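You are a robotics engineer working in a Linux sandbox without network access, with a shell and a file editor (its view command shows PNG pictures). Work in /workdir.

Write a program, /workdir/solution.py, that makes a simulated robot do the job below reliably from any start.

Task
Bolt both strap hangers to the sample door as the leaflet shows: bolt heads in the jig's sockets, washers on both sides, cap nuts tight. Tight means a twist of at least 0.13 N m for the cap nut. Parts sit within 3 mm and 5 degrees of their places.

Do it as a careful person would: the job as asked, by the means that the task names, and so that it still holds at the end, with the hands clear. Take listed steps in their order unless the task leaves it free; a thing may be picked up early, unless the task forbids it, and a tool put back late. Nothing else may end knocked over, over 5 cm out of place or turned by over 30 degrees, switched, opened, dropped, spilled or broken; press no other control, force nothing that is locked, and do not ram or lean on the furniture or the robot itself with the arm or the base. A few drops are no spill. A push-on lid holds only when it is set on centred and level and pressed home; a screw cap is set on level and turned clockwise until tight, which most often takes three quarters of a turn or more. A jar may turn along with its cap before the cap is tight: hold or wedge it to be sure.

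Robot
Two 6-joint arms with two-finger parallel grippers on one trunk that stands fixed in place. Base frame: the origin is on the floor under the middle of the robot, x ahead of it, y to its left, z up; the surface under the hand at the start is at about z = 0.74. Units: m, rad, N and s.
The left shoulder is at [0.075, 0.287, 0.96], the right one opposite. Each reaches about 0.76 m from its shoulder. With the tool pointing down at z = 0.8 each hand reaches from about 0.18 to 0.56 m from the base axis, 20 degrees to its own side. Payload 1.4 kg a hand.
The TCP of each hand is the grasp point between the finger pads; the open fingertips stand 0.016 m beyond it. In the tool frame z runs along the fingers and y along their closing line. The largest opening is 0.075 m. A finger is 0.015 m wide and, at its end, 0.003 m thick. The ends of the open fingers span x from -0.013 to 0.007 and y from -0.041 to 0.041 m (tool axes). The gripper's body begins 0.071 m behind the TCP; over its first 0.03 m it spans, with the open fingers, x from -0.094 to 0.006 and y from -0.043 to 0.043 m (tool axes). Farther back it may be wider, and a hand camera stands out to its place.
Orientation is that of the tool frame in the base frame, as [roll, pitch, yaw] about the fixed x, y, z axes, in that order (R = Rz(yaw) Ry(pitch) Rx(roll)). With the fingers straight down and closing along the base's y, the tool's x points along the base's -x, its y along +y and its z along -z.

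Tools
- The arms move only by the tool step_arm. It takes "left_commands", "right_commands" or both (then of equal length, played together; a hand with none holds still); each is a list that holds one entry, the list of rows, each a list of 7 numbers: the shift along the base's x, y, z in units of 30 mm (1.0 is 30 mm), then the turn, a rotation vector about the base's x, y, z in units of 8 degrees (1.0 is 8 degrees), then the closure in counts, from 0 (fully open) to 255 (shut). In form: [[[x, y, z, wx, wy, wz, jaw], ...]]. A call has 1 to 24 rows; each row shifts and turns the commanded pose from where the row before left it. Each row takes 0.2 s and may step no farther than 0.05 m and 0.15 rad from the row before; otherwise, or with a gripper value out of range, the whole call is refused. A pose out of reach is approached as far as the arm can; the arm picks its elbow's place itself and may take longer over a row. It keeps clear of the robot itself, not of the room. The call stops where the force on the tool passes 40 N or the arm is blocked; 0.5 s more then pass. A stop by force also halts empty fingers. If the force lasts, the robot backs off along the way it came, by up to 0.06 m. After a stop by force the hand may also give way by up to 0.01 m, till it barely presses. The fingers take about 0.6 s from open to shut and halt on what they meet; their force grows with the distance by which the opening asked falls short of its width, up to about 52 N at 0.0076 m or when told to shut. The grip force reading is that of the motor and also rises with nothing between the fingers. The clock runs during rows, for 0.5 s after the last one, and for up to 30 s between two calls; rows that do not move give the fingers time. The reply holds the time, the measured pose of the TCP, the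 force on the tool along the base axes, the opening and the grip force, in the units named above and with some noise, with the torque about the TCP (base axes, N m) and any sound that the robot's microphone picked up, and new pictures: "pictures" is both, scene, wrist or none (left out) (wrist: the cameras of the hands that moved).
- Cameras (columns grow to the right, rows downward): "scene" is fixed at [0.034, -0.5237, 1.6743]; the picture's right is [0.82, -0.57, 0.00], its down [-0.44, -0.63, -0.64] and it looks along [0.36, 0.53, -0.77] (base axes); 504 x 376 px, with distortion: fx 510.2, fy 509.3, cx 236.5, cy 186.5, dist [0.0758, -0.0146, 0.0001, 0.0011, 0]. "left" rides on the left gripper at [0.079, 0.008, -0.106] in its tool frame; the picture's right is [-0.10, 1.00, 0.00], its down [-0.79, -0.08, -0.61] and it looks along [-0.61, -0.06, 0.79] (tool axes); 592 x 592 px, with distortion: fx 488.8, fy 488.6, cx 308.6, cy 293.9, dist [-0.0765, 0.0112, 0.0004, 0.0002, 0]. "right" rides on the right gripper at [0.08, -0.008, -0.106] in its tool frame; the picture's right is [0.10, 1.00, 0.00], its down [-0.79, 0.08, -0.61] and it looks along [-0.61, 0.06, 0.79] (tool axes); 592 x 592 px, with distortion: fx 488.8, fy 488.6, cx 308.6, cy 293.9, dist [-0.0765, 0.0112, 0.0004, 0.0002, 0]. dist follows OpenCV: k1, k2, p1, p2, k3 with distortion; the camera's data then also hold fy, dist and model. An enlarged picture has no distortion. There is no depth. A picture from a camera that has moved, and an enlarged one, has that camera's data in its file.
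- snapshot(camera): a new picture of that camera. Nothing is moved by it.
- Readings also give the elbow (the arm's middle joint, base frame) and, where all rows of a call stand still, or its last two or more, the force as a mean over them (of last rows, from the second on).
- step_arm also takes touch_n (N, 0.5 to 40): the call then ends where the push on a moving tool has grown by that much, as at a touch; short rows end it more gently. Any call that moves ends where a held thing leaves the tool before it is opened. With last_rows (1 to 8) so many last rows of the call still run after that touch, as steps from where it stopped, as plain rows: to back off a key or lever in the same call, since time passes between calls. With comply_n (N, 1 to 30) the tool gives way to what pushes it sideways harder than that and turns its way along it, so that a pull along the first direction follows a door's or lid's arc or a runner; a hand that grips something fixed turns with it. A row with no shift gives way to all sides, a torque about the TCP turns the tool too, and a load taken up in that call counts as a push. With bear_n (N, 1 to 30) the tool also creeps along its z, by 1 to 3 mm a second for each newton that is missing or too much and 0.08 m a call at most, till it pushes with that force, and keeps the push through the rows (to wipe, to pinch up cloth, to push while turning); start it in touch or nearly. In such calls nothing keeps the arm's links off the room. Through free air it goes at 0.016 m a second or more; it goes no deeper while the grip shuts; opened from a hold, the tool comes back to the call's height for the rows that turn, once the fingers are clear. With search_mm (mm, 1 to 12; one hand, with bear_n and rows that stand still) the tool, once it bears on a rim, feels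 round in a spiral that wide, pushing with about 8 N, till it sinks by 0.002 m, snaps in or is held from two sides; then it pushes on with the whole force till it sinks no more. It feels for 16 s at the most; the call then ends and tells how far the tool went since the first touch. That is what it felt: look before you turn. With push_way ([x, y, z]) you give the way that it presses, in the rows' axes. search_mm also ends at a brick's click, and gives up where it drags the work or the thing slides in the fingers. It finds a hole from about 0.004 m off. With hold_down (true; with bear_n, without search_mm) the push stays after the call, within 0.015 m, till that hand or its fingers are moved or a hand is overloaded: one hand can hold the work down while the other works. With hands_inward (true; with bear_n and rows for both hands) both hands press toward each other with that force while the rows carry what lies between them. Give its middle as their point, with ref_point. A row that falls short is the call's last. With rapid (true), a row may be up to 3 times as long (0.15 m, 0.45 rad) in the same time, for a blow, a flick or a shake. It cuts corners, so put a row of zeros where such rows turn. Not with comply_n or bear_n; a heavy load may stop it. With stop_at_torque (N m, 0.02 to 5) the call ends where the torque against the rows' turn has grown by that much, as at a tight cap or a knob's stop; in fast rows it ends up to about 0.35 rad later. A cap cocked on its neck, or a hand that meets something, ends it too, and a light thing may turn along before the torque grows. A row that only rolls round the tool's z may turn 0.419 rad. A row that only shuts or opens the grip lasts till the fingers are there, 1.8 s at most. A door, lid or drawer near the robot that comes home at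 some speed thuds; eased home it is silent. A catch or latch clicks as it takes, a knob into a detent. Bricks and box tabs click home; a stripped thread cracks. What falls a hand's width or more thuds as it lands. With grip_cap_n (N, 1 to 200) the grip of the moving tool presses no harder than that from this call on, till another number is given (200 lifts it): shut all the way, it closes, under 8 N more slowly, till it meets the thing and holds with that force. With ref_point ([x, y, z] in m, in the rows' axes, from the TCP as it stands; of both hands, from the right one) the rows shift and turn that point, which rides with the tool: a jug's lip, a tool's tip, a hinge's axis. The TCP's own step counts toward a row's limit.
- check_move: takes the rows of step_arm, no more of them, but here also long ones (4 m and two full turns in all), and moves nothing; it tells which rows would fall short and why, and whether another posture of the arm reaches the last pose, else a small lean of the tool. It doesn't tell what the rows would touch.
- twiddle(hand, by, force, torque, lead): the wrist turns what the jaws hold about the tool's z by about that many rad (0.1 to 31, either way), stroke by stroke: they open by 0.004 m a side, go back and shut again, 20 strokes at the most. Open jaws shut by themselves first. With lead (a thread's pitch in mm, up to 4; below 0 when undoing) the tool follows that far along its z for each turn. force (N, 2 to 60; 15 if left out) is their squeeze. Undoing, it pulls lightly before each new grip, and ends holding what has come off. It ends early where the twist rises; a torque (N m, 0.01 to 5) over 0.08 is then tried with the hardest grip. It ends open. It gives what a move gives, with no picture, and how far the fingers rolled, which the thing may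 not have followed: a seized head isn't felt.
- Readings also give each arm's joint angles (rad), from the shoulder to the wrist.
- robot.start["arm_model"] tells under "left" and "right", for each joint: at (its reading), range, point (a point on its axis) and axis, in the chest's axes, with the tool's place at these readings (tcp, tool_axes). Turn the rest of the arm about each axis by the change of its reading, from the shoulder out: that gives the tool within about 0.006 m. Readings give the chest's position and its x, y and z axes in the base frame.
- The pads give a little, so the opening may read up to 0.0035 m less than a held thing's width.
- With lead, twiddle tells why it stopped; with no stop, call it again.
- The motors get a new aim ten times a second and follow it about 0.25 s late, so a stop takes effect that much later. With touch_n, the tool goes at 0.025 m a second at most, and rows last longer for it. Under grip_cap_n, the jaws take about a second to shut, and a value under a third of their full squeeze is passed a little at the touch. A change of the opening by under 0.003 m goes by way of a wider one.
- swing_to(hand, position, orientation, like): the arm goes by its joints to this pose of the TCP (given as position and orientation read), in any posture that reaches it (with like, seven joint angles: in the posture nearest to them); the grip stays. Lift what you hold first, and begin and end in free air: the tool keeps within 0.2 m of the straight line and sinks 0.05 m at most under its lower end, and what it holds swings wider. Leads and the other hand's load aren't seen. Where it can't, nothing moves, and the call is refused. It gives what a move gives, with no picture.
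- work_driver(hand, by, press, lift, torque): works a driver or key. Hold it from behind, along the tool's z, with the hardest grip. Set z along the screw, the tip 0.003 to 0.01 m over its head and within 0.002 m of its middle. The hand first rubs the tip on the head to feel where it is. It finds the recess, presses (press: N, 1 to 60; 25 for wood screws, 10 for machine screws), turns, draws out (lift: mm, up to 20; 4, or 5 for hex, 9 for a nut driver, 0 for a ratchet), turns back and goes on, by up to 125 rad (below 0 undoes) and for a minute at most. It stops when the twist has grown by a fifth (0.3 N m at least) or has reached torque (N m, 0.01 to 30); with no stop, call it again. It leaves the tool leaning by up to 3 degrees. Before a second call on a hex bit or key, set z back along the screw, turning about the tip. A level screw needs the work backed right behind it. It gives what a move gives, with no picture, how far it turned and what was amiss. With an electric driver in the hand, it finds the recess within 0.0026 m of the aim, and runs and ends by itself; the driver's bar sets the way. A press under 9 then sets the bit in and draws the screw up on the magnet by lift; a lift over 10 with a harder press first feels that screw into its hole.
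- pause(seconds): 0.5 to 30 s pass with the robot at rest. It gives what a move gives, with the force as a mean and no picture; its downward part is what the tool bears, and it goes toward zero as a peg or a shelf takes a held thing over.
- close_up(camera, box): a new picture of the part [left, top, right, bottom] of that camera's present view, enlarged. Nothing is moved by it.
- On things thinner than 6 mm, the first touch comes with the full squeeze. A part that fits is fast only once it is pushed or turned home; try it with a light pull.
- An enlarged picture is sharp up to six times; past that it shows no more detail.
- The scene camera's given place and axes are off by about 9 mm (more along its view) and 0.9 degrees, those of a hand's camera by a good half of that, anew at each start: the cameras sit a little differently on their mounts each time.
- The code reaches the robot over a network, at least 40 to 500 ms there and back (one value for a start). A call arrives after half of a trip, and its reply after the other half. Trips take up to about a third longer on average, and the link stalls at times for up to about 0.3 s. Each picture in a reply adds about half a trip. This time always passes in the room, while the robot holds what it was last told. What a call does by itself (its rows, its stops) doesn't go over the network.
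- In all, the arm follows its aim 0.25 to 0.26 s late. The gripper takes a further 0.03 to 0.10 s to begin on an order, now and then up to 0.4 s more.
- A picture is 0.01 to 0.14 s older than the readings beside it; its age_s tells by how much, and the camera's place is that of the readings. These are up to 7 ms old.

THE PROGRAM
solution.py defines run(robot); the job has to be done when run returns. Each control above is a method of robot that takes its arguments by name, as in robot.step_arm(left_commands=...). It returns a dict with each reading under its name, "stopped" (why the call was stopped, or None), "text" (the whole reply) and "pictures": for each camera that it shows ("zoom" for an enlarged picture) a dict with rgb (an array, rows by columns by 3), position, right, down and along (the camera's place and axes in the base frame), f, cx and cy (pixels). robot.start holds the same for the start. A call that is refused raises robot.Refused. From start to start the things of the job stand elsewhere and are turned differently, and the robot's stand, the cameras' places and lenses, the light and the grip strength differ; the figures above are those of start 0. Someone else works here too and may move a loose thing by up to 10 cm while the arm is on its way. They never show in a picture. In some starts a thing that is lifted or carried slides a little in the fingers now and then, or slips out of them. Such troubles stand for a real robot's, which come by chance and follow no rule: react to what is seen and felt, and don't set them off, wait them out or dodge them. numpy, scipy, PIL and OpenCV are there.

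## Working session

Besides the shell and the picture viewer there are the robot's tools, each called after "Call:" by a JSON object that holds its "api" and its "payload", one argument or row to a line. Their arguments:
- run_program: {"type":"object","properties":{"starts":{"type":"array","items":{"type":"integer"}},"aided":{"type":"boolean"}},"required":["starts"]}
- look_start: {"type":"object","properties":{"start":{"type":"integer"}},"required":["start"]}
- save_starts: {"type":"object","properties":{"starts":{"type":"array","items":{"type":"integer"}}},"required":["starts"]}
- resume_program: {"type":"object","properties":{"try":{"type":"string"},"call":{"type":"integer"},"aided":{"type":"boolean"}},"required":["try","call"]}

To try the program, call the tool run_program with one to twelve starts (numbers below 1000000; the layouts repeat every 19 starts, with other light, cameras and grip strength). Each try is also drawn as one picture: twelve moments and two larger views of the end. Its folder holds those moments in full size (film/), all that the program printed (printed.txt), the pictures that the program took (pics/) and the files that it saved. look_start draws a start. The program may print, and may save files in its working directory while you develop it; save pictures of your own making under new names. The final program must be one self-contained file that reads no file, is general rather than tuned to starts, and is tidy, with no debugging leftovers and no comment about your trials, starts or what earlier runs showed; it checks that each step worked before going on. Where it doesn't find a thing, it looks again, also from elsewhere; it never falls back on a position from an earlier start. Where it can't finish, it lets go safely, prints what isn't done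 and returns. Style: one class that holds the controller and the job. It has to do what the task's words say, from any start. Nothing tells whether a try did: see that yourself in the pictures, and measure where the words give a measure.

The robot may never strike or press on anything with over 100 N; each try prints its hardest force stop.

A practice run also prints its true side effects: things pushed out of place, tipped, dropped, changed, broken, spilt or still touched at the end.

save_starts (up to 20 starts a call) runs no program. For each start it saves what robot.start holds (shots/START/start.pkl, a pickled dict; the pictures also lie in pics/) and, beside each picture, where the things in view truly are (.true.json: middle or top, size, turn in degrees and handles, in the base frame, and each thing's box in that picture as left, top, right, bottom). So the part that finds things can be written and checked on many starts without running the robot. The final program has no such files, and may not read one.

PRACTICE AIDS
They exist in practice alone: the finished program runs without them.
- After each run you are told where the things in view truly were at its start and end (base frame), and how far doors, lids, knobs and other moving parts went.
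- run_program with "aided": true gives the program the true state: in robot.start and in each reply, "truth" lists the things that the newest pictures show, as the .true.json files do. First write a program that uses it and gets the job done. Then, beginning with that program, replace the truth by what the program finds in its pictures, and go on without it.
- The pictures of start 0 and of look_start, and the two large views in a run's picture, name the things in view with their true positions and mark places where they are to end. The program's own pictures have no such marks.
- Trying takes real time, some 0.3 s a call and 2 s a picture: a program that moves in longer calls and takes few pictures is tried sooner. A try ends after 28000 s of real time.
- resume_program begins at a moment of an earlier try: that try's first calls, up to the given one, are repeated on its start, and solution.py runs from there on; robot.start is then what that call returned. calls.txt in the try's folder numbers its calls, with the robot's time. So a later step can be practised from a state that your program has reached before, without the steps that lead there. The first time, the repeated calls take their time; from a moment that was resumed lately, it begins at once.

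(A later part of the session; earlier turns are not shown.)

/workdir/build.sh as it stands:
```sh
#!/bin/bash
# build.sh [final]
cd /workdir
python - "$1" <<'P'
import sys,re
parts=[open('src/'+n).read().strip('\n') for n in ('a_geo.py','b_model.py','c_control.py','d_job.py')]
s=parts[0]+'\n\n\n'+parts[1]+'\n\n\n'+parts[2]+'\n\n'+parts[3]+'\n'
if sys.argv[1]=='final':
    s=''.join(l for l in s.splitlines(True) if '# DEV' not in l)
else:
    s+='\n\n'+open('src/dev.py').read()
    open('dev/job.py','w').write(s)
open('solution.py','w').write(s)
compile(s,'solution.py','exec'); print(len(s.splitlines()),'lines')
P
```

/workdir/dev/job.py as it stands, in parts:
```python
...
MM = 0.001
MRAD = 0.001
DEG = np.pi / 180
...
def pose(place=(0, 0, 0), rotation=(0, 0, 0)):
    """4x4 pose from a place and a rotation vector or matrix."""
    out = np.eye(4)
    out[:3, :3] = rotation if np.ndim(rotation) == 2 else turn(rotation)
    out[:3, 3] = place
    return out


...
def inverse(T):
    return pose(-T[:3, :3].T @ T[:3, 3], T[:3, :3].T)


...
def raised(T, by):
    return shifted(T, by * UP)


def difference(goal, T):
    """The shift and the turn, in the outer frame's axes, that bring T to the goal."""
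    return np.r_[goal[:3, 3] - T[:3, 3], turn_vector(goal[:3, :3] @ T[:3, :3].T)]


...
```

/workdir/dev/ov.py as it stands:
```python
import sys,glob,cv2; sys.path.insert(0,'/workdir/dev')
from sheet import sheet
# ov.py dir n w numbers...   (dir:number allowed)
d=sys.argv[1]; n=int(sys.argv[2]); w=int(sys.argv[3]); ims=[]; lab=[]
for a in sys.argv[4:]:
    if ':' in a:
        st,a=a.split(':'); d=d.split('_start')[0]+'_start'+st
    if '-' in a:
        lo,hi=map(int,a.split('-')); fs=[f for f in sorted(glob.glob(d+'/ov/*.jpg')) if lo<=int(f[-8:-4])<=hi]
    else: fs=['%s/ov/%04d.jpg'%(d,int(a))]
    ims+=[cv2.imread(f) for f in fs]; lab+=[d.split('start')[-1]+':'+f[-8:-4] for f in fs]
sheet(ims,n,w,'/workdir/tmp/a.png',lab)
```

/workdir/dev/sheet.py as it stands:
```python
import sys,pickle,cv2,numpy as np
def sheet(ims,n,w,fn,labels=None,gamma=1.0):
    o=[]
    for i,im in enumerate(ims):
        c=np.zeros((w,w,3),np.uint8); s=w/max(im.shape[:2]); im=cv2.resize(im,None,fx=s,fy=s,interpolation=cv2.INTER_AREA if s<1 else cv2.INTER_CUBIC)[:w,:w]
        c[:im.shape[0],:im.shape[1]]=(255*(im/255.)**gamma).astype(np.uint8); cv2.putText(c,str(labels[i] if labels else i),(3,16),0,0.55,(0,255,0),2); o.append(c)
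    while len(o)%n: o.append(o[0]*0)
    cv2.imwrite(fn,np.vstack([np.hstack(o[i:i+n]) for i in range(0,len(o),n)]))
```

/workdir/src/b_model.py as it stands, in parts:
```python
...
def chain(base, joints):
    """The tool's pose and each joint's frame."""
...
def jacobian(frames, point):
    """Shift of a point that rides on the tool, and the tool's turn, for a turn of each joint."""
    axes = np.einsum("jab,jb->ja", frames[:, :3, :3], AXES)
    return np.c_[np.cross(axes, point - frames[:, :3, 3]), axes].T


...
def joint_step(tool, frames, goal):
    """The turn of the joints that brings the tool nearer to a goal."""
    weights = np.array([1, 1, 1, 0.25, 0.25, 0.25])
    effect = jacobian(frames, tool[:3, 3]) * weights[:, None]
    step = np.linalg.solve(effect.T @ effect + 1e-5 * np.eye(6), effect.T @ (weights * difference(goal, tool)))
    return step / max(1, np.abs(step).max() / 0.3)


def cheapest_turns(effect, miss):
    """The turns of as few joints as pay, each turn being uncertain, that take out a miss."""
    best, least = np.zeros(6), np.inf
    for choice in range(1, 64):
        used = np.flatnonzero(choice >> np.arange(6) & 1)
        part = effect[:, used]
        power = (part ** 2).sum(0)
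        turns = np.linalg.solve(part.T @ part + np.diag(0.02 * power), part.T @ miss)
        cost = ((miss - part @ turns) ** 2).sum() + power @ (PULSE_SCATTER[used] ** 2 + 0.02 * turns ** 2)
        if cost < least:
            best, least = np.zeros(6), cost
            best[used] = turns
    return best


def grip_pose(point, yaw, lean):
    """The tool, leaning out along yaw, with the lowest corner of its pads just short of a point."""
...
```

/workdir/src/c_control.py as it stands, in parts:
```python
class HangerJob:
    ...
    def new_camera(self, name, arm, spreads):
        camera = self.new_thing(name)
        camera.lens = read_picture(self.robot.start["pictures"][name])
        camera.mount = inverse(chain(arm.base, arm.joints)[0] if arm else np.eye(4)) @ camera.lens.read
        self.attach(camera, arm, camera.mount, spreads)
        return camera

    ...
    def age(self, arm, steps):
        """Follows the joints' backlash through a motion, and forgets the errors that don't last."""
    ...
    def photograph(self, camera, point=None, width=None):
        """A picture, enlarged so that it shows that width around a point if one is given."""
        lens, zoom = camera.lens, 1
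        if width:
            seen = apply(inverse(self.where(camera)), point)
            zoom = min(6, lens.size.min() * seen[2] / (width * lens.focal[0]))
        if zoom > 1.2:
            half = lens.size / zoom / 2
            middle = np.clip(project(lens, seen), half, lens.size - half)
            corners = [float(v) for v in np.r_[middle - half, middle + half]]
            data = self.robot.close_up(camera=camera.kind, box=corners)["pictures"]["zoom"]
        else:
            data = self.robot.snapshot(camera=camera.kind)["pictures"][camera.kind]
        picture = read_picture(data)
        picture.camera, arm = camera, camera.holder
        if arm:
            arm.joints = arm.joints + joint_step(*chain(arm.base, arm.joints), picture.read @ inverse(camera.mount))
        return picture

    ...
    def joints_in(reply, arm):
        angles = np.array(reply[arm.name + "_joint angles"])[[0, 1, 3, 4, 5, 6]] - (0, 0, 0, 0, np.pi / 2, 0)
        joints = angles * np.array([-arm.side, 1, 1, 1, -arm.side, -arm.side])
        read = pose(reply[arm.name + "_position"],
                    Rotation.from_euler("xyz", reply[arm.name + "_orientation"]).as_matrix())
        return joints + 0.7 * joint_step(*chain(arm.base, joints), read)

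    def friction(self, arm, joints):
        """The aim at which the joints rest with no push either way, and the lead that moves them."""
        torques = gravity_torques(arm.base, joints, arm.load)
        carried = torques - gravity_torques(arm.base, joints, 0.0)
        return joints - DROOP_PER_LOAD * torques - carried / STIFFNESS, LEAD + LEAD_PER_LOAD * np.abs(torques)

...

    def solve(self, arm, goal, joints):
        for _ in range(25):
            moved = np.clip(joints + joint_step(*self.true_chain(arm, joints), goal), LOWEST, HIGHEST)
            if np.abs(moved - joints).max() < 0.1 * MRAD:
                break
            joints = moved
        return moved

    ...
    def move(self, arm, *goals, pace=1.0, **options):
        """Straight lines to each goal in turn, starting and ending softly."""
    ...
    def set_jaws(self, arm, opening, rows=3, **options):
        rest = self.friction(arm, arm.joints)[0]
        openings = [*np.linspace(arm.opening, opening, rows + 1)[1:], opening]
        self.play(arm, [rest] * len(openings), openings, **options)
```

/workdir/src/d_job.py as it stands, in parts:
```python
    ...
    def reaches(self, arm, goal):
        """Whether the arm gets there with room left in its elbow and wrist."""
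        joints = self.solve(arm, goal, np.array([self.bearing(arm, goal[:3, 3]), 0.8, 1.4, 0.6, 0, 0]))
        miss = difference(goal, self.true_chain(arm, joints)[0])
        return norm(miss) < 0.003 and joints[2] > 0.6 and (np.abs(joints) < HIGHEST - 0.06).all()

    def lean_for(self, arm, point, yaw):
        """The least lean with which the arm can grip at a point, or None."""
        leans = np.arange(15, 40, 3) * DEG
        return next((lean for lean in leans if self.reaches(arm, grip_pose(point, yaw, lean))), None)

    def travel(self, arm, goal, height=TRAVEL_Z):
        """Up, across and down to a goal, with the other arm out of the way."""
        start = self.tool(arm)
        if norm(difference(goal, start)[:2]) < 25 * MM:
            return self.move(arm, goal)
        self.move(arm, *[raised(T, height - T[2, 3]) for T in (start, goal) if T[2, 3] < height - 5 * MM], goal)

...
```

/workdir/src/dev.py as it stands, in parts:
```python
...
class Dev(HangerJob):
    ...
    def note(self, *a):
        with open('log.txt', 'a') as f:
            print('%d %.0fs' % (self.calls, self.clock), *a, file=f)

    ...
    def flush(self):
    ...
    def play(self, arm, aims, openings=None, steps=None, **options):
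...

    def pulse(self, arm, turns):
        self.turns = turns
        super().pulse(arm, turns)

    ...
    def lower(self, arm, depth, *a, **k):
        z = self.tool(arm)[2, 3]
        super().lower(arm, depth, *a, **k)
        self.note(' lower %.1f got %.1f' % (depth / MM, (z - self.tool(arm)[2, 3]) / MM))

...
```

```bash
cd /workdir; cut -c1-170 runs/010_start0/log.txt | sed 's/  */ /g'; grep -h "RESULT\|Error" runs/010_*/log.txt
```

```text
1 3s move left 11 miss mrad [-0.7 -4.43 4.65 -4.14 -2.37 -4.72] mm [-0.27 -0.03 -0.22]
2 6s move right 12 miss mrad [ 1.66 0.03 -0.2 0.55 -3.27 -1.89] mm [-0.35 0.93 0.06]
3 6s pic 3 right f489 finger:0.82 table:0.00(no) board:0.62 board:0.48(no) board:0.50(no)
4 11s move right 11 miss mrad [-0.82 -0.06 -0.1 -5.65 -3.31 -2.29] mm [1.02 0.89 0.08]
5 11s pic 5 right f489 finger:0.82 table:0.68 jig:0.86[,0.2,-0.7,-4.6] jig:0.14(no) jig:0.20(no)
6 16s move right 14 miss mrad [ 4.67 0.07 1.67 0.78 4.47 11.11] mm [-0.52 0.88 -0.28]
7 18s move left 6 miss mrad [ 0.3 -0.52 -4.23 -4.43 1.9 2.81] mm [2.05 0.22 1.16]
8 18s pic 8 left f489 finger:0.76 table:0.74 door:0.82[,0.6,-0.6,-2.6] door:0.82[15.1,9.4,9.9] door:0.81[-14.1,15.3,14.5]
9 23s move left 11 miss mrad [ -0.2 20.82 -19.46 10.2 1.54 0.19] mm [ 0.4 -0.28 -5.12]
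10 23s pic 10 left f489 finger:0.85 table:0.59 hanger:0.70[-1.5,2.9,5.4] hanger:0.67[-1.3,11.2,16.7] hanger:0.71[-5.1,17.3,25.3] hanger:0.71[-1.1,2.9,4.3] hanger:0.71[-
11 28s move left 12 miss mrad [ 0.79 0.06 -5.58 4.53 6.73 5.55] mm [-0.41 -0.43 1.4 ]
12 28s pic 12 left f489 finger:0.86 table:0.81
12 28s jig (array([567.93, 53.56, 740.03]), np.float64(-0.1))
12 28s board (array([ 510.85, -223.26, 739.95]), np.float64(9.1))
12 28s door (array([403.86, 348.3 , 740.02]), np.float64(1.2))
12 28s hanger (array([703.11, 332.87, 762. ]), np.float64(90.6))
12 28s hanger (array([787.94, 333.84, 761.99]), np.float64(90.7))
12 28s left offset [ -2.69 -1.65 11.67 -48.6 -5.99 48.92] sag [ 0. 0.55 0.86 8.71 12.09 0. ] base [ -0.89 -2.73 0.93 5.62 -18.07 -0.19] mount [-0.81 0.
12 28s right offset [ 1.08 0.35 -10.04 -16.35 29.57 -14.66] sag [ 0. 0.93 0.34 8.84 11.99 0. ] base [-0.07 2.87 3.84 1.39 -0.4 0.07] mount [ 2.9 -4.11 -8
13 32s move left 12 miss mrad [ 0.14 -4.66 0.3 7.43 -3.18 -2.41] mm [-1.95 -0.01 1.29]
13 32s PICK right bolt [ 583.54 -138.7 747.92] [17, 30]
14 36s move right 17 miss mrad [-1.4 3.17 -0.97 11.43 -1.55 4.69] mm [-2.57 -1.07 -2.22]
15 36s pic 15 right f706 finger:0.73 table:0.77 bolt:0.55[-0.1,-0.,-0.1]
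16 38s move right 4 miss mrad [-1.2 7.74 1.5 10.97 -3.25 0.11] mm [-4.09 -1.34 -5.36]
17 38s pic 17 right f1232 finger:0.85 table:0.79 bolt:0.59[,0.2,-0.2,0.4]
18 40s pulse [ 0. -4. 0. -14.6 -4.5 0. ] -> [-2.3 0.7 -2.3 -7.9 -4.6 0.2]
19 41s pulse [ 0. -3.7 0. -4.8 -2.4 0. ] -> [-0. -1. 0.4 -1.4 -2. -0. ]
19 41s trim 2 [ 3.8 2. 3.5 -0.1 -0.6 -0. ] -> [ 1.4 0.5 2. -0.4 -0. -0.1]
20 41s pic 20 right f1213 finger:0.83 table:0.77 bolt:0.59[,0.1,-0.2,0.,]
21 42s pulse [ 0. -2.2 0. -6.2 0. 0. ] -> [ 0.4 0.6 -2.5 -4.4 -1.1 0. ]
21 42s trim 1 [ 1.8 0.5 1.8 -0.4 0.1 -0.1] -> [ 0.3 -0.1 1. -0.6 0.4 -0.2]
22 42s trim 0 [ 0.8 0.2 0.6 -0.5 0.4 -0.2] -> [ 0.8 0.2 0.6 -0.5 0.4 -0.2]
22 42s pic 22 right f1202 finger:0.82 table:0.79 bolt:0.60[,0.1,-0.1,0.1]
23 44s lower [-0.9 7.5 -2.4 -0.7 -1.9 -0.7] gap 25.2 grip 0.1
23 44s lower 5.4 got 3.1
24 46s pulse [0. 4.3 0. 0. 2. 0. ] -> [ 1. 4.8 -0.2 0.4 2.4 0.8]
24 46s trim 1 [-0.6 -0.5 -2.3 -0.7 0.7 -0.2] -> [ 0.2 -0.2 0.2 -0.6 0.5 -0.2]
25 46s pic 25 right f1204 finger:0.85 table:0.78 bolt:0.60[,0.1,-0.1,0.,]
26 48s set_jaws [-0.6 1.9 -1.5 -2.2 -0.4 0.6] gap 8.1 grip 32.7
27 50s move right 7 miss mrad [ 0.73 9.09 -12.6 4.18 0.04 0.12] mm [ 1.49 0.86 -1.05]
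28 50s in hand [19.38 0.05 39.79] tilt 1.0
28 50s pic 28 right f1515 finger:0.79 table:0.75 bolt:0.42(no) bolt:0.49(no) bolt:0.49(no) bolt:0.48(no) bolt:0.49(no)
29 54s move right 13 miss mrad [ 0.49 4.1 -5.86 13.35 -9.39 -9.84] mm [-2.64 0.29 -1.53]
30 54s pic 30 right f489 finger:0.77 table:0.82 bolt:0.60[,0.1,-0.4,1.4]
31 56s move right 5 miss mrad [-0.77 8.5 -4.46 14.8 -8.49 -4.12] mm [-3.45 -0.88 -4.68]
32 56s pic 32 right f1216 finger:0.80 table:0.74 bolt:0.54[,0.1,-0.,,0.4]
33 58s pulse [ 0. -5.5 0. -6. 12.2 30.7] -> [-0.2 -3.6 1. -6.3 6.4 16.5]
34 59s pulse [ 0. -2.4 0. 0. 7.6 21. ] -> [-0.7 0.6 -2.4 2.1 8.4 12.6]
35 61s pulse [ 0. -1.8 0. 0. 0. 11.4] -> [-0.6 -0.3 -0.5 1.9 1.4 8.6]
36 62s pulse [ 0. 0. 0. -1.1 0. 7.6] -> [ 0.6 -0.5 2.4 -2.7 -1.1 9.8]
36 62s trim 4 [ 3.4 0.9 4.1 0.1 -0.4 -2.7] -> [ 0.4 0.1 1.2 -0.9 0.3 0. ]
37 62s trim 0 [ 0.1 0.3 0.9 -0.8 0.1 0.2] -> [ 0.1 0.3 0.9 -0.8 0.1 0.2]
37 62s pic 37 right f1217 finger:0.70 table:0.76 bolt:0.50[,0.,-0.1,0.3]
38 64s lower [-0.1 11.4 -2.9 -1.1 0.2 1. ] gap 8.1 grip 32.6
38 64s lower 10.1 got 5.5
39 64s before release [ 0.25 -0.07 3.68 0.92 -0.39 -0.23]
39 64s pic 39 right f1220 finger:0.72 table:0.69 bolt:0.58[-0.,,0.,-0.1]
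40 67s set_jaws [-1. 1.5 -3. 0.3 -1.4 -0.5] gap 23.0 grip 0.1
41 68s move right 5 miss mrad [ -0.01 7.27 -13.47 -0.6 -0.23 -0.59] mm [2.33 1.21 0.42]
42 68s RESULT bolt 0 True [-0.19 -0.05 0.56 0.36 -2.59 3.26]
42 68s PICK right washer [ 528.57 -144.58 760.96] [18, 30]
42 68s pic 42 right f1038 finger:0.76 table:0.75 bolt:0.65[-0.1,0.5,-0.4]
43 72s move right 15 miss mrad [ 0.28 6.4 -1.86 12.34 8.01 7.2 ] mm [-2.72 -1.8 -3.32]
44 72s pic 44 right f681 finger:0.83 table:0.73 washer:0.72[-0.1,-0.1,-0.2]
45 74s move right 4 miss mrad [ 0.26 11.21 -7. 8.1 3.91 3.3 ] mm [-1.08 -0.75 -3.85]
46 74s trim 0 [ 0.7 0. 1.7 0.2 -0.3 0.2] -> [ 0.7 0. 1.7 0.2 -0.3 0.2]
46 74s pic 46 right f1160 finger:0.83 table:0.79 washer:0.57[-0.,-0.,-0.]
47 76s lower [ 0.7 11.6 -2.1 0.4 0.1 -0.1] gap 41.2 grip 0.0
47 76s lower 4.3 got 4.8
47 76s trim 0 [-0.3 -0.4 0.4 0.1 -0.2 0.2] -> [-0.3 -0.4 0.4 0.1 -0.2 0.2]
48 76s pic 48 right f1163 finger:0.81 table:0.79 washer:0.57[,0.,-0.,0.]
49 79s set_jaws [ 0.1 1.8 -2.3 0.4 -1.7 -0.4] gap 23.5 grip 26.9
50 81s move right 7 miss mrad [-1.68 8.99 -6.02 -1.22 -0.46 0.28] mm [ 1.21 -0.37 -2.29]
51 81s in hand [ 4.28 0.06 14.92] tilt 0.9
51 81s pic 51 right f1460 finger:0.82 table:0.80 washer:0.66[0.,0.1,0.3]
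52 85s move right 14 miss mrad [-0.66 2.17 -9.33 17.73 -1.75 4.62] mm [-2.02 -0.83 0.5 ]
53 85s pic 53 right f489 finger:0.84 table:0.78 washer:0.56[-0.,-0.,,0.2]
54 87s move right 4 miss mrad [ -0.03 3.96 -16.07 11.13 -0.85 0.94] mm [0.82 0.57 2.18]
55 87s pic 55 right f1168 finger:0.85 table:0.78 washer:0.56[,0.,-0.,,0.2]
56 88s pulse [ 0. 5.1 0. 2.1 0. -7.7] -> [-0.4 12.5 -9.3 7.5 -1.5 -6.4]
57 89s pulse [ 0. -3. 0. 1.8 0. 0. ] -> [ 0.7 -0.5 -5.2 7.1 0.2 -0.9]
57 89s trim 2 [-1. -0.9 -3.2 -0.2 0.4 -0.3] -> [ 0.3 0.1 0.2 0.3 -0.2 -0.7]
58 89s pic 58 right f1169 finger:0.86 table:0.74 washer:0.60[,0.,-0.,,0.1]
59 91s pulse [ 0. 0. 0. -3.2 0. -3.4] -> [-2.1 3.9 -9.6 1.1 -2.2 -5.1]
60 92s pulse [ 0. 0. 0. 3.1 0. -1.6] -> [ 1.2 0.9 -5.9 10.7 1.5 0.2]
61 93s pulse [ 0. 2.5 0. -3. 0. -0.9] -> [-1.1 1.6 -1.3 -2.9 -1.5 -0.1]
61 93s trim 3 [ 0.8 0.2 0.2 0.3 -0.1 -0.7] -> [-0.4 -0.2 -1. 0.4 -0. -1. ]
62 93s pic 62 right f1170 finger:0.85 table:0.75 washer:0.55[,0.,-0.,,0.1]
63 94s pulse [ 0. 2.3 0. -2.3 0. -1.2] -> [ -1.3 4.8 -10. 1.4 -0.3 -1.4]
64 95s pulse [0. 2.1 0. 3.9 0. 0. ] -> [-0.3 1. -1.8 4.2 0.1 -0.9]
64 95s trim 2 [ 0.2 0. -1.2 0.3 0. -1.1] -> [-0.5 -0.2 -1.2 0.4 0.1 -1.2]
65 95s pic 65 right f1170 finger:0.85 table:0.73 washer:0.54[,0.,-0.,,0.1]
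66 96s pulse [ 0. 2.9 0. -2.5 0. 0. ] -> [ -0.5 6.1 -11.3 -3.8 -0.8 -1. ]
67 98s pulse [ 0. 2. 0. 9.8 0. -1.5] -> [ 0.2 -1.3 1.3 7.4 0.1 -0.5]
67 98s trim 2 [ 0.1 0.1 -1.5 0.4 0.1 -1.2] -> [-0.7 -0.4 -1.7 0.4 0.2 -1.3]
68 98s trim 0 [-0.3 -0.1 -2.1 0.4 0.2 -1.3] -> [-0.3 -0.1 -2.1 0.4 0.2 -1.3]
68 98s pic 68 right f1171 finger:0.84 table:0.74 washer:0.53[,0.,-0.,0.]
69 100s lower [ 0.6 18.3 -8.4 3.7 -1. -0. ] gap 23.5 grip 26.9
69 100s lower 12.0 got 8.0
70 100s before release [-1.35 -0.77 36.83 -0.63 0.14 1.32]
70 100s pic 70 right f1171 finger:0.83 table:0.66 washer:0.61[,0.,,0.,-0.1]
71 103s set_jaws [-0.4 3.4 -7.3 3.1 -1.2 0.1] gap 39.2 grip 0.0
72 105s move right 5 miss mrad [ 0.6 9.28 -12.3 0.7 -0.38 -0.71] mm [ 1.26 1.02 -1.29]
73 105s RESULT washer 0 True [-0.47 -0.77 0.28 0.5 -1.39 -0.39]
73 105s pic 73 right f1097 finger:0.83 table:0.76 washer:0.65[-0.,-0.,-0.7]
73 105s jig (array([569.58, 55.24, 740.04]), np.float64(0.1))
73 105s board (array([ 512.84, -221.15, 739.96]), np.float64(9.2))
73 105s door (array([404.99, 349.81, 740.02]), np.float64(1.3))
73 105s hanger (array([704.23, 334.93, 762. ]), np.float64(90.7))
73 105s hanger (array([789.41, 335.93, 761.98]), np.float64(90.9))
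73 105s left offset [ -0.36 -1.19 11.92 -48.89 -5.63 49.43] sag [ 0. 0.55 0.86 8.72 12.09 0. ] base [ 0.25 -2.14 0.96 6.06 -18.45 0.01] mount [-0.81 0
73 105s right offset [ 3.69 2.39 -0.52 -25.41 26.05 -15.96] sag [ 0. 0.88 -0.17 4.2 11.77 -0. ] base [ 2.77 3.76 3.27 3.62 -6.22 0.17] mount [ 2.09 -3.22 -
73 105s CHECKPOINT end
42 68s RESULT bolt 0 True [-0.19 -0.05  0.56  0.36 -2.59  3.26]
73 105s RESULT washer 0 True [-0.47 -0.77  0.28  0.5  -1.39 -0.39]
43 71s RESULT bolt 0 True [ 0.02  0.26  0.56  0.46 -2.38 -1.15]
70 107s RESULT washer 0 False [ 0.12  0.34  0.03 -0.02  0.    0.02]
72 101s RESULT bolt 0 True [-0.03 -0.47  2.48  0.61 -4.21  0.77]
128 167s RESULT washer 0 False [-0.   -0.11 -0.01 -0.02 -0.   -0.01]
```

```bash
cd /workdir && grep -h "set_jaws\|  lower \[" runs/010_start[12]/log.txt | sed 's/  */ /g' | cut -c1-80; grep -h "pulse" runs/010_start2/log.txt | sed 's/  */ /g' | sed -n '12,40p'; python - <<'E'
import pickle,numpy as np
for s in range(0,8):
    st=pickle.load(open(f'shots/{s}/start.pkl','rb')); print(s,st['right_position'],st['right_orientation'],st['left_position'],st['left_orientation'])
E
python dev/ov.py runs/010_start0 4 330 25 28 37 39 48 51 68 70 1:60-70
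```

```text
23 46s lower [ 0.2 7.7 -1.5 0.7 1.1 -0.7] gap 24.8 grip 0.1
29 53s set_jaws [ 1.2 2.1 -5.5 3.8 1. -0.4] gap 8.1 grip 28.9
39 67s lower [-0.7 11.5 -2.5 2.3 -1.5 -0.8] gap 8.1 grip 29.1
41 69s set_jaws [-0.7 1.3 -3.2 1.3 0. -0.9] gap 22.7 grip 0.1
50 82s lower [-1.4 14.5 -3.6 1.3 -1. -0.9] gap 40.5 grip 0.1
55 88s set_jaws [ 0. 2.1 -4.1 2.3 0.3 -0.6] gap 23.2 grip 21.9
66 103s lower [-0.2 3.2 4.4 -0.4 0.6 0.5] gap 22.4 grip 17.1
68 106s set_jaws [-0.6 3.6 -6.3 3.6 -0.3 -0.1] gap 38.6 grip 0.0
20 39s lower [-1.1 10.7 -3.3 -0.3 -0.2 -0.7] gap 25.2 grip 0.1
23 43s set_jaws [-3.1 1.8 -3.1 1. -1.6 -0.3] gap 8.1 grip 34.4
68 97s lower [ 0.7 10.2 2.8 -1.3 0.1 -0.1] gap 8.1 grip 35.4
70 100s set_jaws [ 0.1 7.1 -4.2 5.4 0.6 -0.6] gap 23.0 grip 0.1
81 114s lower [-0.8 7.1 -2.1 -0.5 -0.3 -0.6] gap 41.2 grip 0.1
84 118s set_jaws [-1.5 1.4 -1.7 0.9 -2. -2. ] gap 22.4 grip 23.1
124 163s lower [-1. 7.5 7.6 -5.6 0.3 0.5] gap 22.4 grip 22.6
126 166s set_jaws [-1. 4.5 9. -0.4 0.2 0.5] gap 39.5 grip 0.0
39 66s pulse [ 0. 5.9 0. 16.1 0. -1.3] -> [-0.3 3.8 23.5 2.7 1.1 -1.2]
41 67s pulse [ 0. -8.7 0. -4.7 0. 1.4] -> [ 0.4 -24.1 38.2 -18.6 -0.2 0.6]
42 69s pulse [ 0. -3. 0. -11.4 0. -1. ] -> [ 0.4 -4.6 3.3 -3.7 0.2 -3. ]
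43 70s pulse [ 0. 0. 0. -10.1 0. 0. ] -> [-0.3 0.4 -1. -1.5 0.9 0.8]
44 71s pulse [ 0. 0. 0. -8. 0. 0.] -> [ 0.2 5.2 -9.5 0.2 0.2 -0.2]
46 73s pulse [ 0. 0. 0. -2.7 0. 2.5] -> [ -0.6 -1.6 -22.5 3. -0.5 5.2]
47 75s pulse [ 0. 12.4 0. 9. 0. -3.6] -> [-1.8 21.8 -0.9 1.3 -1. -4. ]
48 76s pulse [ 0. -8.6 0. 8.2 0. -2.6] -> [ 0.9 -26.1 20.9 0.4 0.8 -3.3]
49 77s pulse [ 0. 7.1 0. -5.6 2.2 6.3] -> [ 0.5 -4.2 -6. -0.8 0.1 7.6]
50 78s pulse [ 0. 13.9 0. 0. 3.5 5.1] -> [ 0.3 5.4 12.7 -0.8 1.4 4.8]
51 79s pulse [ 0. 2.7 0. -8.2 2.7 0. ] -> [-0.6 0.4 9.4 -5.3 4. 0.5]
52 80s pulse [ 0. -2.2 0. -9. 0. 2.7] -> [ -1.8 -2.3 -13.1 0.6 0.6 0.5]
53 81s pulse [ 0. 6.1 0. -1.1 -2.9 0. ] -> [ 0.4 12.7 23.2 -21.7 -3.5 -0. ]
54 83s pulse [ 0. -17.3 0. 5. -2.3 -3.1] -> [ 0.2 -18.1 -8.2 6.6 -0.6 -1.5]
55 84s pulse [0. 4.4 0. 3.8 0. 2.3] -> [-0.8 6.4 -1.7 1.6 -1. 0.2]
57 85s pulse [ 0. 0. 0. 2.8 0. -4.3] -> [ -0.6 4.6 -10.8 5.1 -0.3 -7.4]
58 86s pulse [0. 0. 0. 5.1 0. 6.5] -> [ 0.1 2.2 -4.9 10.6 -0.6 9.9]
60 88s pulse [ 0. 0. 0. -3.6 0. -5.3] -> [-0.4 2.5 -4.7 -3.2 -0.2 -5.5]
61 89s pulse [ 0. 0. 0. 2.5 0. -1.3] -> [ -0.6 -0.7 -10.5 13.9 0. -0.3]
62 90s pulse [ 0. 6.2 0. -3.9 0. 3.3] -> [ -0.5 7.5 -32.2 14.9 0.8 2.8]
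63 92s pulse [ 0. 13.9 0. 2.4 -2.8 -3.3] -> [ 0.6 14.5 16.1 -3.8 -0.5 -4.7]
64 93s pulse [ 0. -8. 0. -4.2 -2.4 0. ] -> [ -0.5 -15.5 21.7 -15.5 -6.3 -1.9]
65 94s pulse [ 0. -3. 0. -3.5 3.3 0. ] -> [-0.1 -0.9 -3.6 3.1 2.9 1. ]
66 95s pulse [ 0. 0. 0. -4.1 2.6 0. ] -> [-0.8 -4.6 1.3 -5.7 1. 0.1]
77 110s pulse [ 0. 5.9 0. -15.8 10.5 -4.4] -> [ 2. 6. -3. -11. 12.8 -3.2]
79 112s pulse [ 0. 2.4 0. -5.2 -2.7 0. ] -> [-1.8 2.7 -3.2 -2.7 -4.2 0.4]
82 116s pulse [ 0. 11. 0. 2.1 3.4 0. ] -> [-0.1 8.9 0.5 -0.1 3. -0. ]
91 129s pulse [ 0. -4.5 0. -13.2 0. -22.9] -> [ -0.9 4.5 -1.7 -16.3 -1.6 -7.5]
92 131s pulse [ 0. -8.1 0. 3.3 0. -13.8] -> [ -3.1 -0.5 -0.3 7.5 0.5 -12. ]
0 [0.2394, -0.4938, 0.9577] [-3.14, -0.002, 3.131] [0.2571, 0.09, 1.0025] [-3.14, 0.002, 3.13]
1 [0.3314, -0.2135, 0.9598] [3.131, 0.0, -3.135] [0.3206, 0.0975, 0.9597] [3.134, 0.003, 3.137]
2 [0.3419, -0.1945, 0.9599] [3.131, -0.005, -3.138] [0.3242, 0.0838, 0.9601] [3.138, 0.005, 3.133]
3 [0.3654, -0.2043, 0.9599] [3.133, -0.003, -3.136] [0.321, 0.0964, 0.96] [3.135, 0.005, 3.136]
4 [0.2344, -0.4906, 1.0126] [-3.126, 0.002, 3.131] [0.2692, 0.0452, 0.9853] [3.14, 0.009, 3.128]
5 [0.2416, -0.4883, 1.025] [-3.135, -0.002, 3.133] [0.2672, 0.0567, 0.9604] [-3.142, 0.005, 3.131]
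6 [0.2913, -0.161, 1.0256] [3.131, -0.005, -3.133] [0.3223, 0.0937, 0.9599] [3.136, 0.005, 3.133]
7 [0.2446, -0.4842, 0.959] [3.138, -0.012, 3.131] [0.2633, 0.0619, 0.9621] [-3.127, -0.004, 3.126]
```

View /workdir/tmp/a.png

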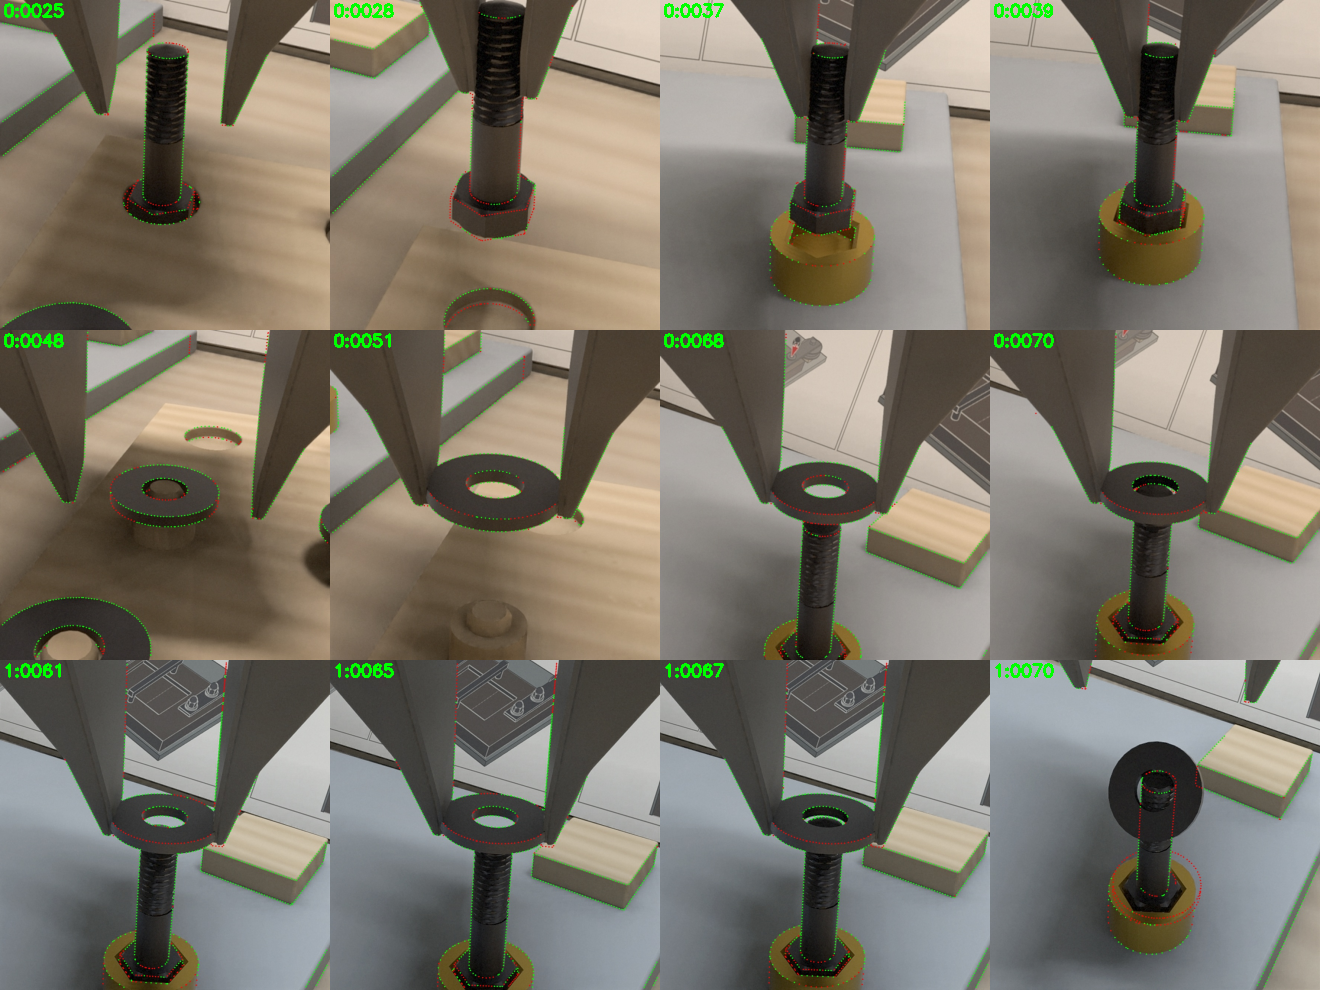

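```bash
cd /workdir && python - <<'E'
import pickle,numpy as np
np.set_printoptions(precision=1,suppress=True,linewidth=200)
for st,lo,hi in ((2,37,56),(0,56,67)):
  M=pickle.load(open(f'runs/010_start{st}/moves.pkl','rb'))
  prev=None
  for m in M:
    if lo<=m['call']<=hi:
        print(m['call'],'q3 %.2f'%m['before'][2],'pic',(m['before']-prev)[1:4]*1e3,'n',len(m['aims']),'push',(m['aims'][-2]-prev)[1:4]*1e3,'rest',(m['aims'][-1]-prev)[1:4]*1e3,'->',(m['after']-prev)[1:4]*1e3)
    prev=m['after']
E
grep PICK runs/010*/log.txt; sed -n '/^2[89] /,/^46 /p' runs/010_start2/log.txt | grep -v pulse | sed 's/  */ /g' | cut -c1-150
```

```text
37 q3 0.63 pic [0. 0. 0.] n 2 push [47.5 -4.4 22. ] rest [-4.6 -4.4  0. ] -> [  0.1 -37.1  18. ]
38 q3 0.60 pic [0. 0. 0.] n 5 push [49.4 -4.4 19. ] rest [-4.6 -4.4  0. ] -> [ 34.8 -41.   21.6]
39 q3 0.56 pic [0. 0. 0.] n 5 push [55.8 -4.4 23.9] rest [-4.6 -4.4  0. ] -> [ 3.8 23.5  2.7]
41 q3 0.59 pic [-3.9  6.8 -2.3] n 2 push [-70.7   2.4 -27. ] rest [-8.5  2.4 -2.3] -> [-27.9  44.9 -20.9]
42 q3 0.62 pic [0. 0. 0.] n 5 push [-50.7  -4.4 -20.1] rest [-4.6 -4.4  0. ] -> [-4.6  3.3 -3.7]
43 q3 0.63 pic [0. 0. 0.] n 5 push [ -4.5  -4.4 -18.8] rest [-4.5 -4.4  0. ] -> [ 0.4 -1.  -1.5]
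44 q3 0.63 pic [0. 0. 0.] n 2 push [ -4.6  -4.4 -30.4] rest [-4.6 -4.4  0. ] -> [ 5.2 -9.5  0.2]
46 q3 0.62 pic [-1.8  3.  -1.2] n 2 push [ -6.4  -1.4 -21.5] rest [-6.4 -1.4 -1.2] -> [ -3.4 -19.6   1.8]
47 q3 0.60 pic [0. 0. 0.] n 5 push [42.7 -4.4 31.7] rest [-4.6 -4.4  0. ] -> [21.8 -0.9  1.3]
48 q3 0.60 pic [0. 0. 0.] n 2 push [-63.8  -4.4  31.6] rest [-4.6 -4.4  0. ] -> [-26.1  20.9   0.4]
49 q3 0.62 pic [0. 0. 0.] n 2 push [ 59.9  -4.4 -28.6] rest [-4.6 -4.4  0. ] -> [-4.2 -6.  -0.8]
50 q3 0.61 pic [0. 0. 0.] n 5 push [46.  -4.4  0. ] rest [-4.6 -4.4  0. ] -> [ 5.4 12.7 -0.8]
51 q3 0.62 pic [0. 0. 0.] n 2 push [ 50.7  -4.4 -35.9] rest [-4.6 -4.4  0. ] -> [ 0.4  9.4 -5.3]
52 q3 0.63 pic [0. 0. 0.] n 2 push [-45.8  -4.4 -39.2] rest [-4.5 -4.4  0. ] -> [ -2.3 -13.1   0.6]
53 q3 0.62 pic [0. 0. 0.] n 2 push [ 60.9  -4.4 -23.4] rest [-4.6 -4.4  0. ] -> [ 12.7  23.2 -21.7]
54 q3 0.64 pic [0. 0. 0.] n 5 push [-45.6  -4.4  26.1] rest [-4.6 -4.4  0. ] -> [-18.1  -8.2   6.6]
55 q3 0.64 pic [0. 0. 0.] n 2 push [54.6 -4.4 22.7] rest [-4.6 -4.4  0. ] -> [ 6.4 -1.7  1.6]
56 q3 0.80 pic [-3.3  5.5 -2.5] n 2 push [45.2  1.1 18.2] rest [-7.8  1.1 -2.5] -> [ 9.2 -3.7  5. ]
57 q3 0.79 pic [0. 0. 0.] n 2 push [-61.8  -4.4  18.4] rest [-4.5 -4.4  0. ] -> [-0.5 -5.2  7.1]
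59 q3 0.79 pic [-2.4  4.2 -0.3] n 2 push [ -6.9  -0.2 -25.1] rest [-6.9 -0.2 -0.3] -> [ 1.5 -5.4  0.8]
60 q3 0.78 pic [0. 0. 0.] n 2 push [-4.5 -4.4 19.5] rest [-4.5 -4.4  0. ] -> [ 0.9 -5.9 10.7]
61 q3 0.77 pic [0. 0. 0.] n 2 push [ 40.2  -4.4 -25.8] rest [-4.5 -4.4  0. ] -> [ 1.6 -1.3 -2.9]
63 q3 0.78 pic [-5.7 10.6 -4.2] n 2 push [ 34.5   6.2 -28.6] rest [-10.2   6.2  -4.2] -> [-0.9  0.6 -2.8]
64 q3 0.77 pic [0. 0. 0.] n 2 push [38.  -4.4 19.7] rest [-4.5 -4.4  0. ] -> [ 1.  -1.8  4.2]
66 q3 0.78 pic [-4.8  8.1 -2.8] n 2 push [ 35.9   3.8 -29.2] rest [-9.3  3.8 -2.8] -> [ 1.3 -3.1 -6.6]
67 q3 0.76 pic [0. 0. 0.] n 5 push [36.6 -4.4 16.7] rest [-4.5 -4.4  0. ] -> [-1.3  1.3  7.4]
runs/010_start0/log.txt:13 32s PICK right bolt [ 583.54 -138.7   747.92] [17, 30]
runs/010_start0/log.txt:42 68s PICK right washer [ 528.57 -144.58  760.96] [18, 30]
runs/010_start1/log.txt:13 31s PICK right bolt [ 562.63 -108.03  747.98] [21, 30]
runs/010_start1/log.txt:43 71s PICK right washer [ 506.92 -116.77  760.72] [22, 30]
runs/010_start2/log.txt:13 30s PICK right bolt [ 485.14 -132.7   748.03] [21, 27]
runs/010_start2/log.txt:72 101s PICK right washer [ 432.28 -140.26  761.24] [23, 27]
28 51s move right 4 miss mrad [-0.45 2.77 -8.85 11.36 -4.62 -2.2 ] mm [-1. -0.04 0.45]
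29 51s pic 29 right f1150 finger:0.83 table:0.80 bolt:0.55[-0.1,-0.3,0.5]
39 66s trim 10 [ 1. -1.1 -2.1 0.6 -1.3 0.2] -> [ 1.9 0.9 5. 1.6 -2.5 -0.2]
40 66s pic 40 right f1156 finger:0.81 table:0.74 bolt:0.59[-0.,-0.,,0.1]
44 71s trim 4 [ 2.7 1.4 5. 1.7 -2.5 -0.2] -> [ 0.5 0.2 0.2 1.4 -1.7 -0.4]
45 71s pic 45 right f1158 finger:0.82 table:0.79 bolt:0.56[-0.,-0.,,0.1]
```

```bash
cd /workdir && python - <<'E'
s=open('src/c_control.py').read()
s=s.replace('''        camera.mount = inverse(chain(arm.base, arm.joints)[0] if arm else np.eye(4)) @ camera.lens.read
''','''        camera.mount = camera.lens.read
        if arm:
            model = self.robot.start["arm_model"][name]
            axes = Rotation.from_matrix(np.transpose(model["tool_axes"])).as_matrix()
            camera.mount = inverse(raised(pose(model["tcp"], axes), arm.base[2, 3])) @ camera.lens.read
''')
s=s.replace('''            arm.joints = arm.joints + joint_step(*chain(arm.base, arm.joints), picture.read @ inverse(camera.mount))
''','''            arm.joints = refined(arm.base, arm.joints, picture.read @ inverse(camera.mount), 0.15 * MRAD)
''')
s=s.replace('''        return joints + 0.7 * joint_step(*chain(arm.base, joints), read)''','''        return refined(arm.base, joints, read, 0.4 * MRAD)''')
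s=s.replace('''    def solve(self''','''    def swing(self, arm, goal):
        """Goes to a pose as read; from then on the arm's aim is known exactly."""
        angles = Rotation.from_matrix(goal[:3, :3]).as_euler("xyz")
        reply = self.robot.swing_to(hand=arm.name, position=goal[:3, 3].tolist(), orientation=angles.tolist())
        joints = self.joints_in(reply, arm)
        self.age(arm, [joints - arm.joints])
        arm.joints, arm.aim = joints, goal
        return reply

    def solve(self''')
open('src/c_control.py','w').write(s)
s=open('src/b_model.py').read()
s=s.replace('''def cheapest_turns''','''def refined(base, joints, read, turn_noise):
    """Joint angles, which read coarsely, improved by a reading of the tool's pose."""
    tool, frames = chain(base, joints)
    weights = 0.7 * MRAD / np.repeat([0.25 * MM, turn_noise], 3)
    effect = jacobian(frames, tool[:3, 3]) * weights[:, None]
    return joints + np.linalg.solve(effect.T @ effect + np.eye(6), effect.T @ (weights * difference(read, tool)))


def cheapest_turns''')
open('src/b_model.py','w').write(s)
s=open('src/dev.py').read()
s=s.replace('''    def pulse(self''','''    def swing(self, arm, goal):
        self.flush(); self.calls += 1
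        r = super().swing(arm, goal)
        self.note('swing', arm.name, difference(chain(arm.base, arm.joints)[0], goal) / MM, r['stopped'])
        return r

    def pulse(self''')
open('src/dev.py','w').write(s)
s=open('src/d_job.py').read()
s=s.replace("joints[2] > 0.6 ","joints[2] > 0.85 ")
open('src/d_job.py','w').write(s)
E
cat > src/scenario.py <<'E'
def scenario(job, start):
    rng = np.random.default_rng(start)
    for a in (job.left, job.right):
        r = job.swing(a, grip_pose((0.27, 0.36 * a.side, 0.95), 0, 0))
    job.note(r['text'][:200])
    a = job.right if start % 2 else job.left
    for k in range(14):
        while True:
            r, b = rng.uniform(.36, .6), -a.side * rng.uniform(-5, 40) * DEG
            p = np.array([.06 + r * np.cos(b), .3 * a.side + r * np.sin(b), 0.845])
            yaw = b + rng.uniform(-25, 25) * DEG
            lean = job.lean_for(a, p, yaw)
            if lean: break
        G = grip_pose(p, yaw, max(lean, rng.uniform(15, 33) * DEG))
        job.travel(a, raised(G, .03), height=0.92)
        job.move(a, raised(G, .006))
        job.set_jaws(a, 0.05, rows=1)
        for i in range(9):
            rest, lead = job.friction(a, a.joints)
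            push = np.zeros(6)
            js = [[3, 4, 5], [1], [3, 4, 5], [0, 3], [1], [3, 4], [2], [1, 3], [0, 5]][i]
            for j in js: push[j] = rng.choice([-1, 1]) * (lead[j] + rng.uniform(0, 28) * MRAD)
            job.turns = push
            job.play(a, [rest + push, rest], rapid=bool(k % 2))
        job.lower(a, rng.uniform(4, 12) * MM)
        job.move(a, raised(job.tool(a), .025), pace=0.4)
E
./build.sh
```

```text
1282 lines
```

Call:
{"api": "run_program", "payload": {
  "starts": [1,2,3]
}}

```text
start 1: the program ran to its end; ended at 274 s after 198 calls; force stops 0; side effects: none; picture: runs/011_start1/film.png
truly, at the start (base frame, m): sample door middle [0.406, 0.348, 0.77], turned -103.0 degrees; strap hanger middle [0.68, 0.39, 0.756], turned -4.0 degrees; strap hanger middle [0.764, 0.384, 0.756], turned -4.0 degrees; door bolt middle [0.565, -0.111, 0.77], turned -76.0 degrees; black washer middle [0.506, -0.122, 0.762], turned -80.0 degrees; black washer middle [0.452, -0.131, 0.762], turned -80.0 degrees; door bolt middle [0.573, -0.159, 0.77], turned -89.0 degrees; black washer middle [0.514, -0.169, 0.762], turned -80.0 degrees; black washer middle [0.46, -0.178, 0.762], turned -80.0 degrees; door bolt middle [0.582, -0.206, 0.77], turned -66.0 degrees; black washer middle [0.522, -0.216, 0.762], turned -80.0 degrees; black washer middle [0.468, -0.226, 0.762], turned -80.0 degrees; door bolt middle [0.59, -0.253, 0.77], turned -82.0 degrees; black washer middle [0.531, -0.264, 0.762], turned -80.0 degrees; black washer middle [0.476, -0.273, 0.762], turned -80.0 degrees; cap nut middle [0.398, -0.141, 0.762], turned -80.0 degrees
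truly, at the end (base frame, m): sample door middle [0.406, 0.348, 0.77], turned -103.0 degrees; strap hanger middle [0.68, 0.39, 0.756], turned -4.0 degrees; strap hanger middle [0.764, 0.384, 0.756], turned -4.0 degrees; door bolt middle [0.565, -0.111, 0.77], turned -76.0 degrees; black washer middle [0.506, -0.122, 0.762], turned -80.0 degrees; black washer middle [0.452, -0.131, 0.762], turned -80.0 degrees; door bolt middle [0.573, -0.159, 0.77], turned -89.0 degrees; black washer middle [0.514, -0.169, 0.762], turned -80.0 degrees; black washer middle [0.46, -0.178, 0.762], turned -80.0 degrees; door bolt middle [0.582, -0.206, 0.77], turned -66.0 degrees; black washer middle [0.522, -0.216, 0.762], turned -80.0 degrees; black washer middle [0.468, -0.226, 0.762], turned -80.0 degrees; door bolt middle [0.59, -0.253, 0.77], turned -82.0 degrees; black washer middle [0.531, -0.264, 0.762], turned -80.0 degrees; black washer middle [0.476, -0.273, 0.762], turned -80.0 degrees; cap nut middle [0.398, -0.141, 0.762], turned -80.0 degrees
calls 198 clock 273.2 real 119 cpu 3

start 2: the program ran to its end; ended at 257 s after 198 calls; force stops 0; side effects: none; picture: runs/011_start2/film.png
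truly, at the start (base frame, m): sample door middle [0.446, 0.341, 0.77], turned -97.0 degrees; strap hanger middle [0.711, 0.419, 0.756], turned 3.0 degrees; strap hanger middle [0.795, 0.424, 0.756], turned 3.0 degrees; door bolt middle [0.495, -0.124, 0.77], turned -77.0 degrees; black washer middle [0.436, -0.133, 0.762], turned -81.0 degrees; black washer middle [0.382, -0.142, 0.762], turned -81.0 degrees; door bolt middle [0.503, -0.171, 0.77], turned -90.0 degrees; black washer middle [0.444, -0.181, 0.762], turned -81.0 degrees; black washer middle [0.39, -0.19, 0.762], turned -81.0 degrees; door bolt middle [0.511, -0.218, 0.77], turned -67.0 degrees; black washer middle [0.452, -0.228, 0.762], turned -81.0 degrees; black washer middle [0.397, -0.237, 0.762], turned -81.0 degrees; door bolt middle [0.519, -0.266, 0.77], turned -83.0 degrees; black washer middle [0.46, -0.276, 0.762], turned -81.0 degrees; black washer middle [0.405, -0.285, 0.762], turned -81.0 degrees; cap nut middle [0.328, -0.151, 0.762], turned -81.0 degrees
truly, at the end (base frame, m): sample door middle [0.446, 0.341, 0.77], turned -97.0 degrees; strap hanger middle [0.711, 0.419, 0.756], turned 3.0 degrees; strap hanger middle [0.795, 0.424, 0.756], turned 3.0 degrees; door bolt middle [0.495, -0.124, 0.77], turned -77.0 degrees; black washer middle [0.436, -0.133, 0.762], turned -81.0 degrees; black washer middle [0.382, -0.142, 0.762], turned -81.0 degrees; door bolt middle [0.503, -0.171, 0.77], turned -90.0 degrees; black washer middle [0.444, -0.181, 0.762], turned -81.0 degrees; black washer middle [0.39, -0.19, 0.762], turned -81.0 degrees; door bolt middle [0.511, -0.218, 0.77], turned -67.0 degrees; black washer middle [0.452, -0.228, 0.762], turned -81.0 degrees; black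 washer middle [0.397, -0.237, 0.762], turned -81.0 degrees; door bolt middle [0.519, -0.266, 0.77], turned -83.0 degrees; black washer middle [0.46, -0.276, 0.762], turned -81.0 degrees; black washer middle [0.405, -0.285, 0.762], turned -81.0 degrees; cap nut middle [0.328, -0.151, 0.762], turned -81.0 degrees
calls 198 clock 257.4 real 115 cpu 3

start 3: the program ran to its end; ended at 258 s after 198 calls; force stops 0; side effects: none; picture: runs/011_start3/film.png
truly, at the start (base frame, m): sample door middle [0.503, 0.385, 0.77], turned -85.0 degrees; strap hanger middle [0.675, 0.391, 0.756], turned 7.0 degrees; strap hanger middle [0.759, 0.401, 0.756], turned 7.0 degrees; door bolt middle [0.604, -0.142, 0.77], turned -84.0 degrees; black washer middle [0.544, -0.144, 0.762], turned -88.0 degrees; black washer middle [0.489, -0.145, 0.762], turned -88.0 degrees; door bolt middle [0.605, -0.19, 0.77], turned -97.0 degrees; black washer middle [0.545, -0.192, 0.762], turned -88.0 degrees; black washer middle [0.49, -0.193, 0.762], turned -88.0 degrees; door bolt middle [0.607, -0.238, 0.77], turned -74.0 degrees; black washer middle [0.547, -0.24, 0.762], turned -88.0 degrees; black washer middle [0.492, -0.241, 0.762], turned -88.0 degrees; door bolt middle [0.608, -0.286, 0.77], turned -90.0 degrees; black washer middle [0.548, -0.288, 0.762], turned -88.0 degrees; black washer middle [0.493, -0.289, 0.762], turned -88.0 degrees; cap nut middle [0.434, -0.147, 0.762], turned -88.0 degrees
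truly, at the end (base frame, m): sample door middle [0.503, 0.385, 0.77], turned -85.0 degrees; strap hanger middle [0.675, 0.391, 0.756], turned 7.0 degrees; strap hanger middle [0.759, 0.401, 0.756], turned 7.0 degrees; door bolt middle [0.604, -0.142, 0.77], turned -84.0 degrees; black washer middle [0.544, -0.144, 0.762], turned -88.0 degrees; black washer middle [0.489, -0.145, 0.762], turned -88.0 degrees; door bolt middle [0.605, -0.19, 0.77], turned -97.0 degrees; black washer middle [0.545, -0.192, 0.762], turned -88.0 degrees; black washer middle [0.49, -0.193, 0.762], turned -88.0 degrees; door bolt middle [0.607, -0.238, 0.77], turned -74.0 degrees; black washer middle [0.547, -0.24, 0.762], turned -88.0 degrees; black washer middle [0.492, -0.241, 0.762], turned -88.0 degrees; door bolt middle [0.608, -0.286, 0.77], turned -90.0 degrees; black washer middle [0.548, -0.288, 0.762], turned -88.0 degrees; black washer middle [0.493, -0.289, 0.762], turned -88.0 degrees; cap nut middle [0.434, -0.147, 0.762], turned -88.0 degrees
calls 198 clock 258.4 real 115 cpu 3
```

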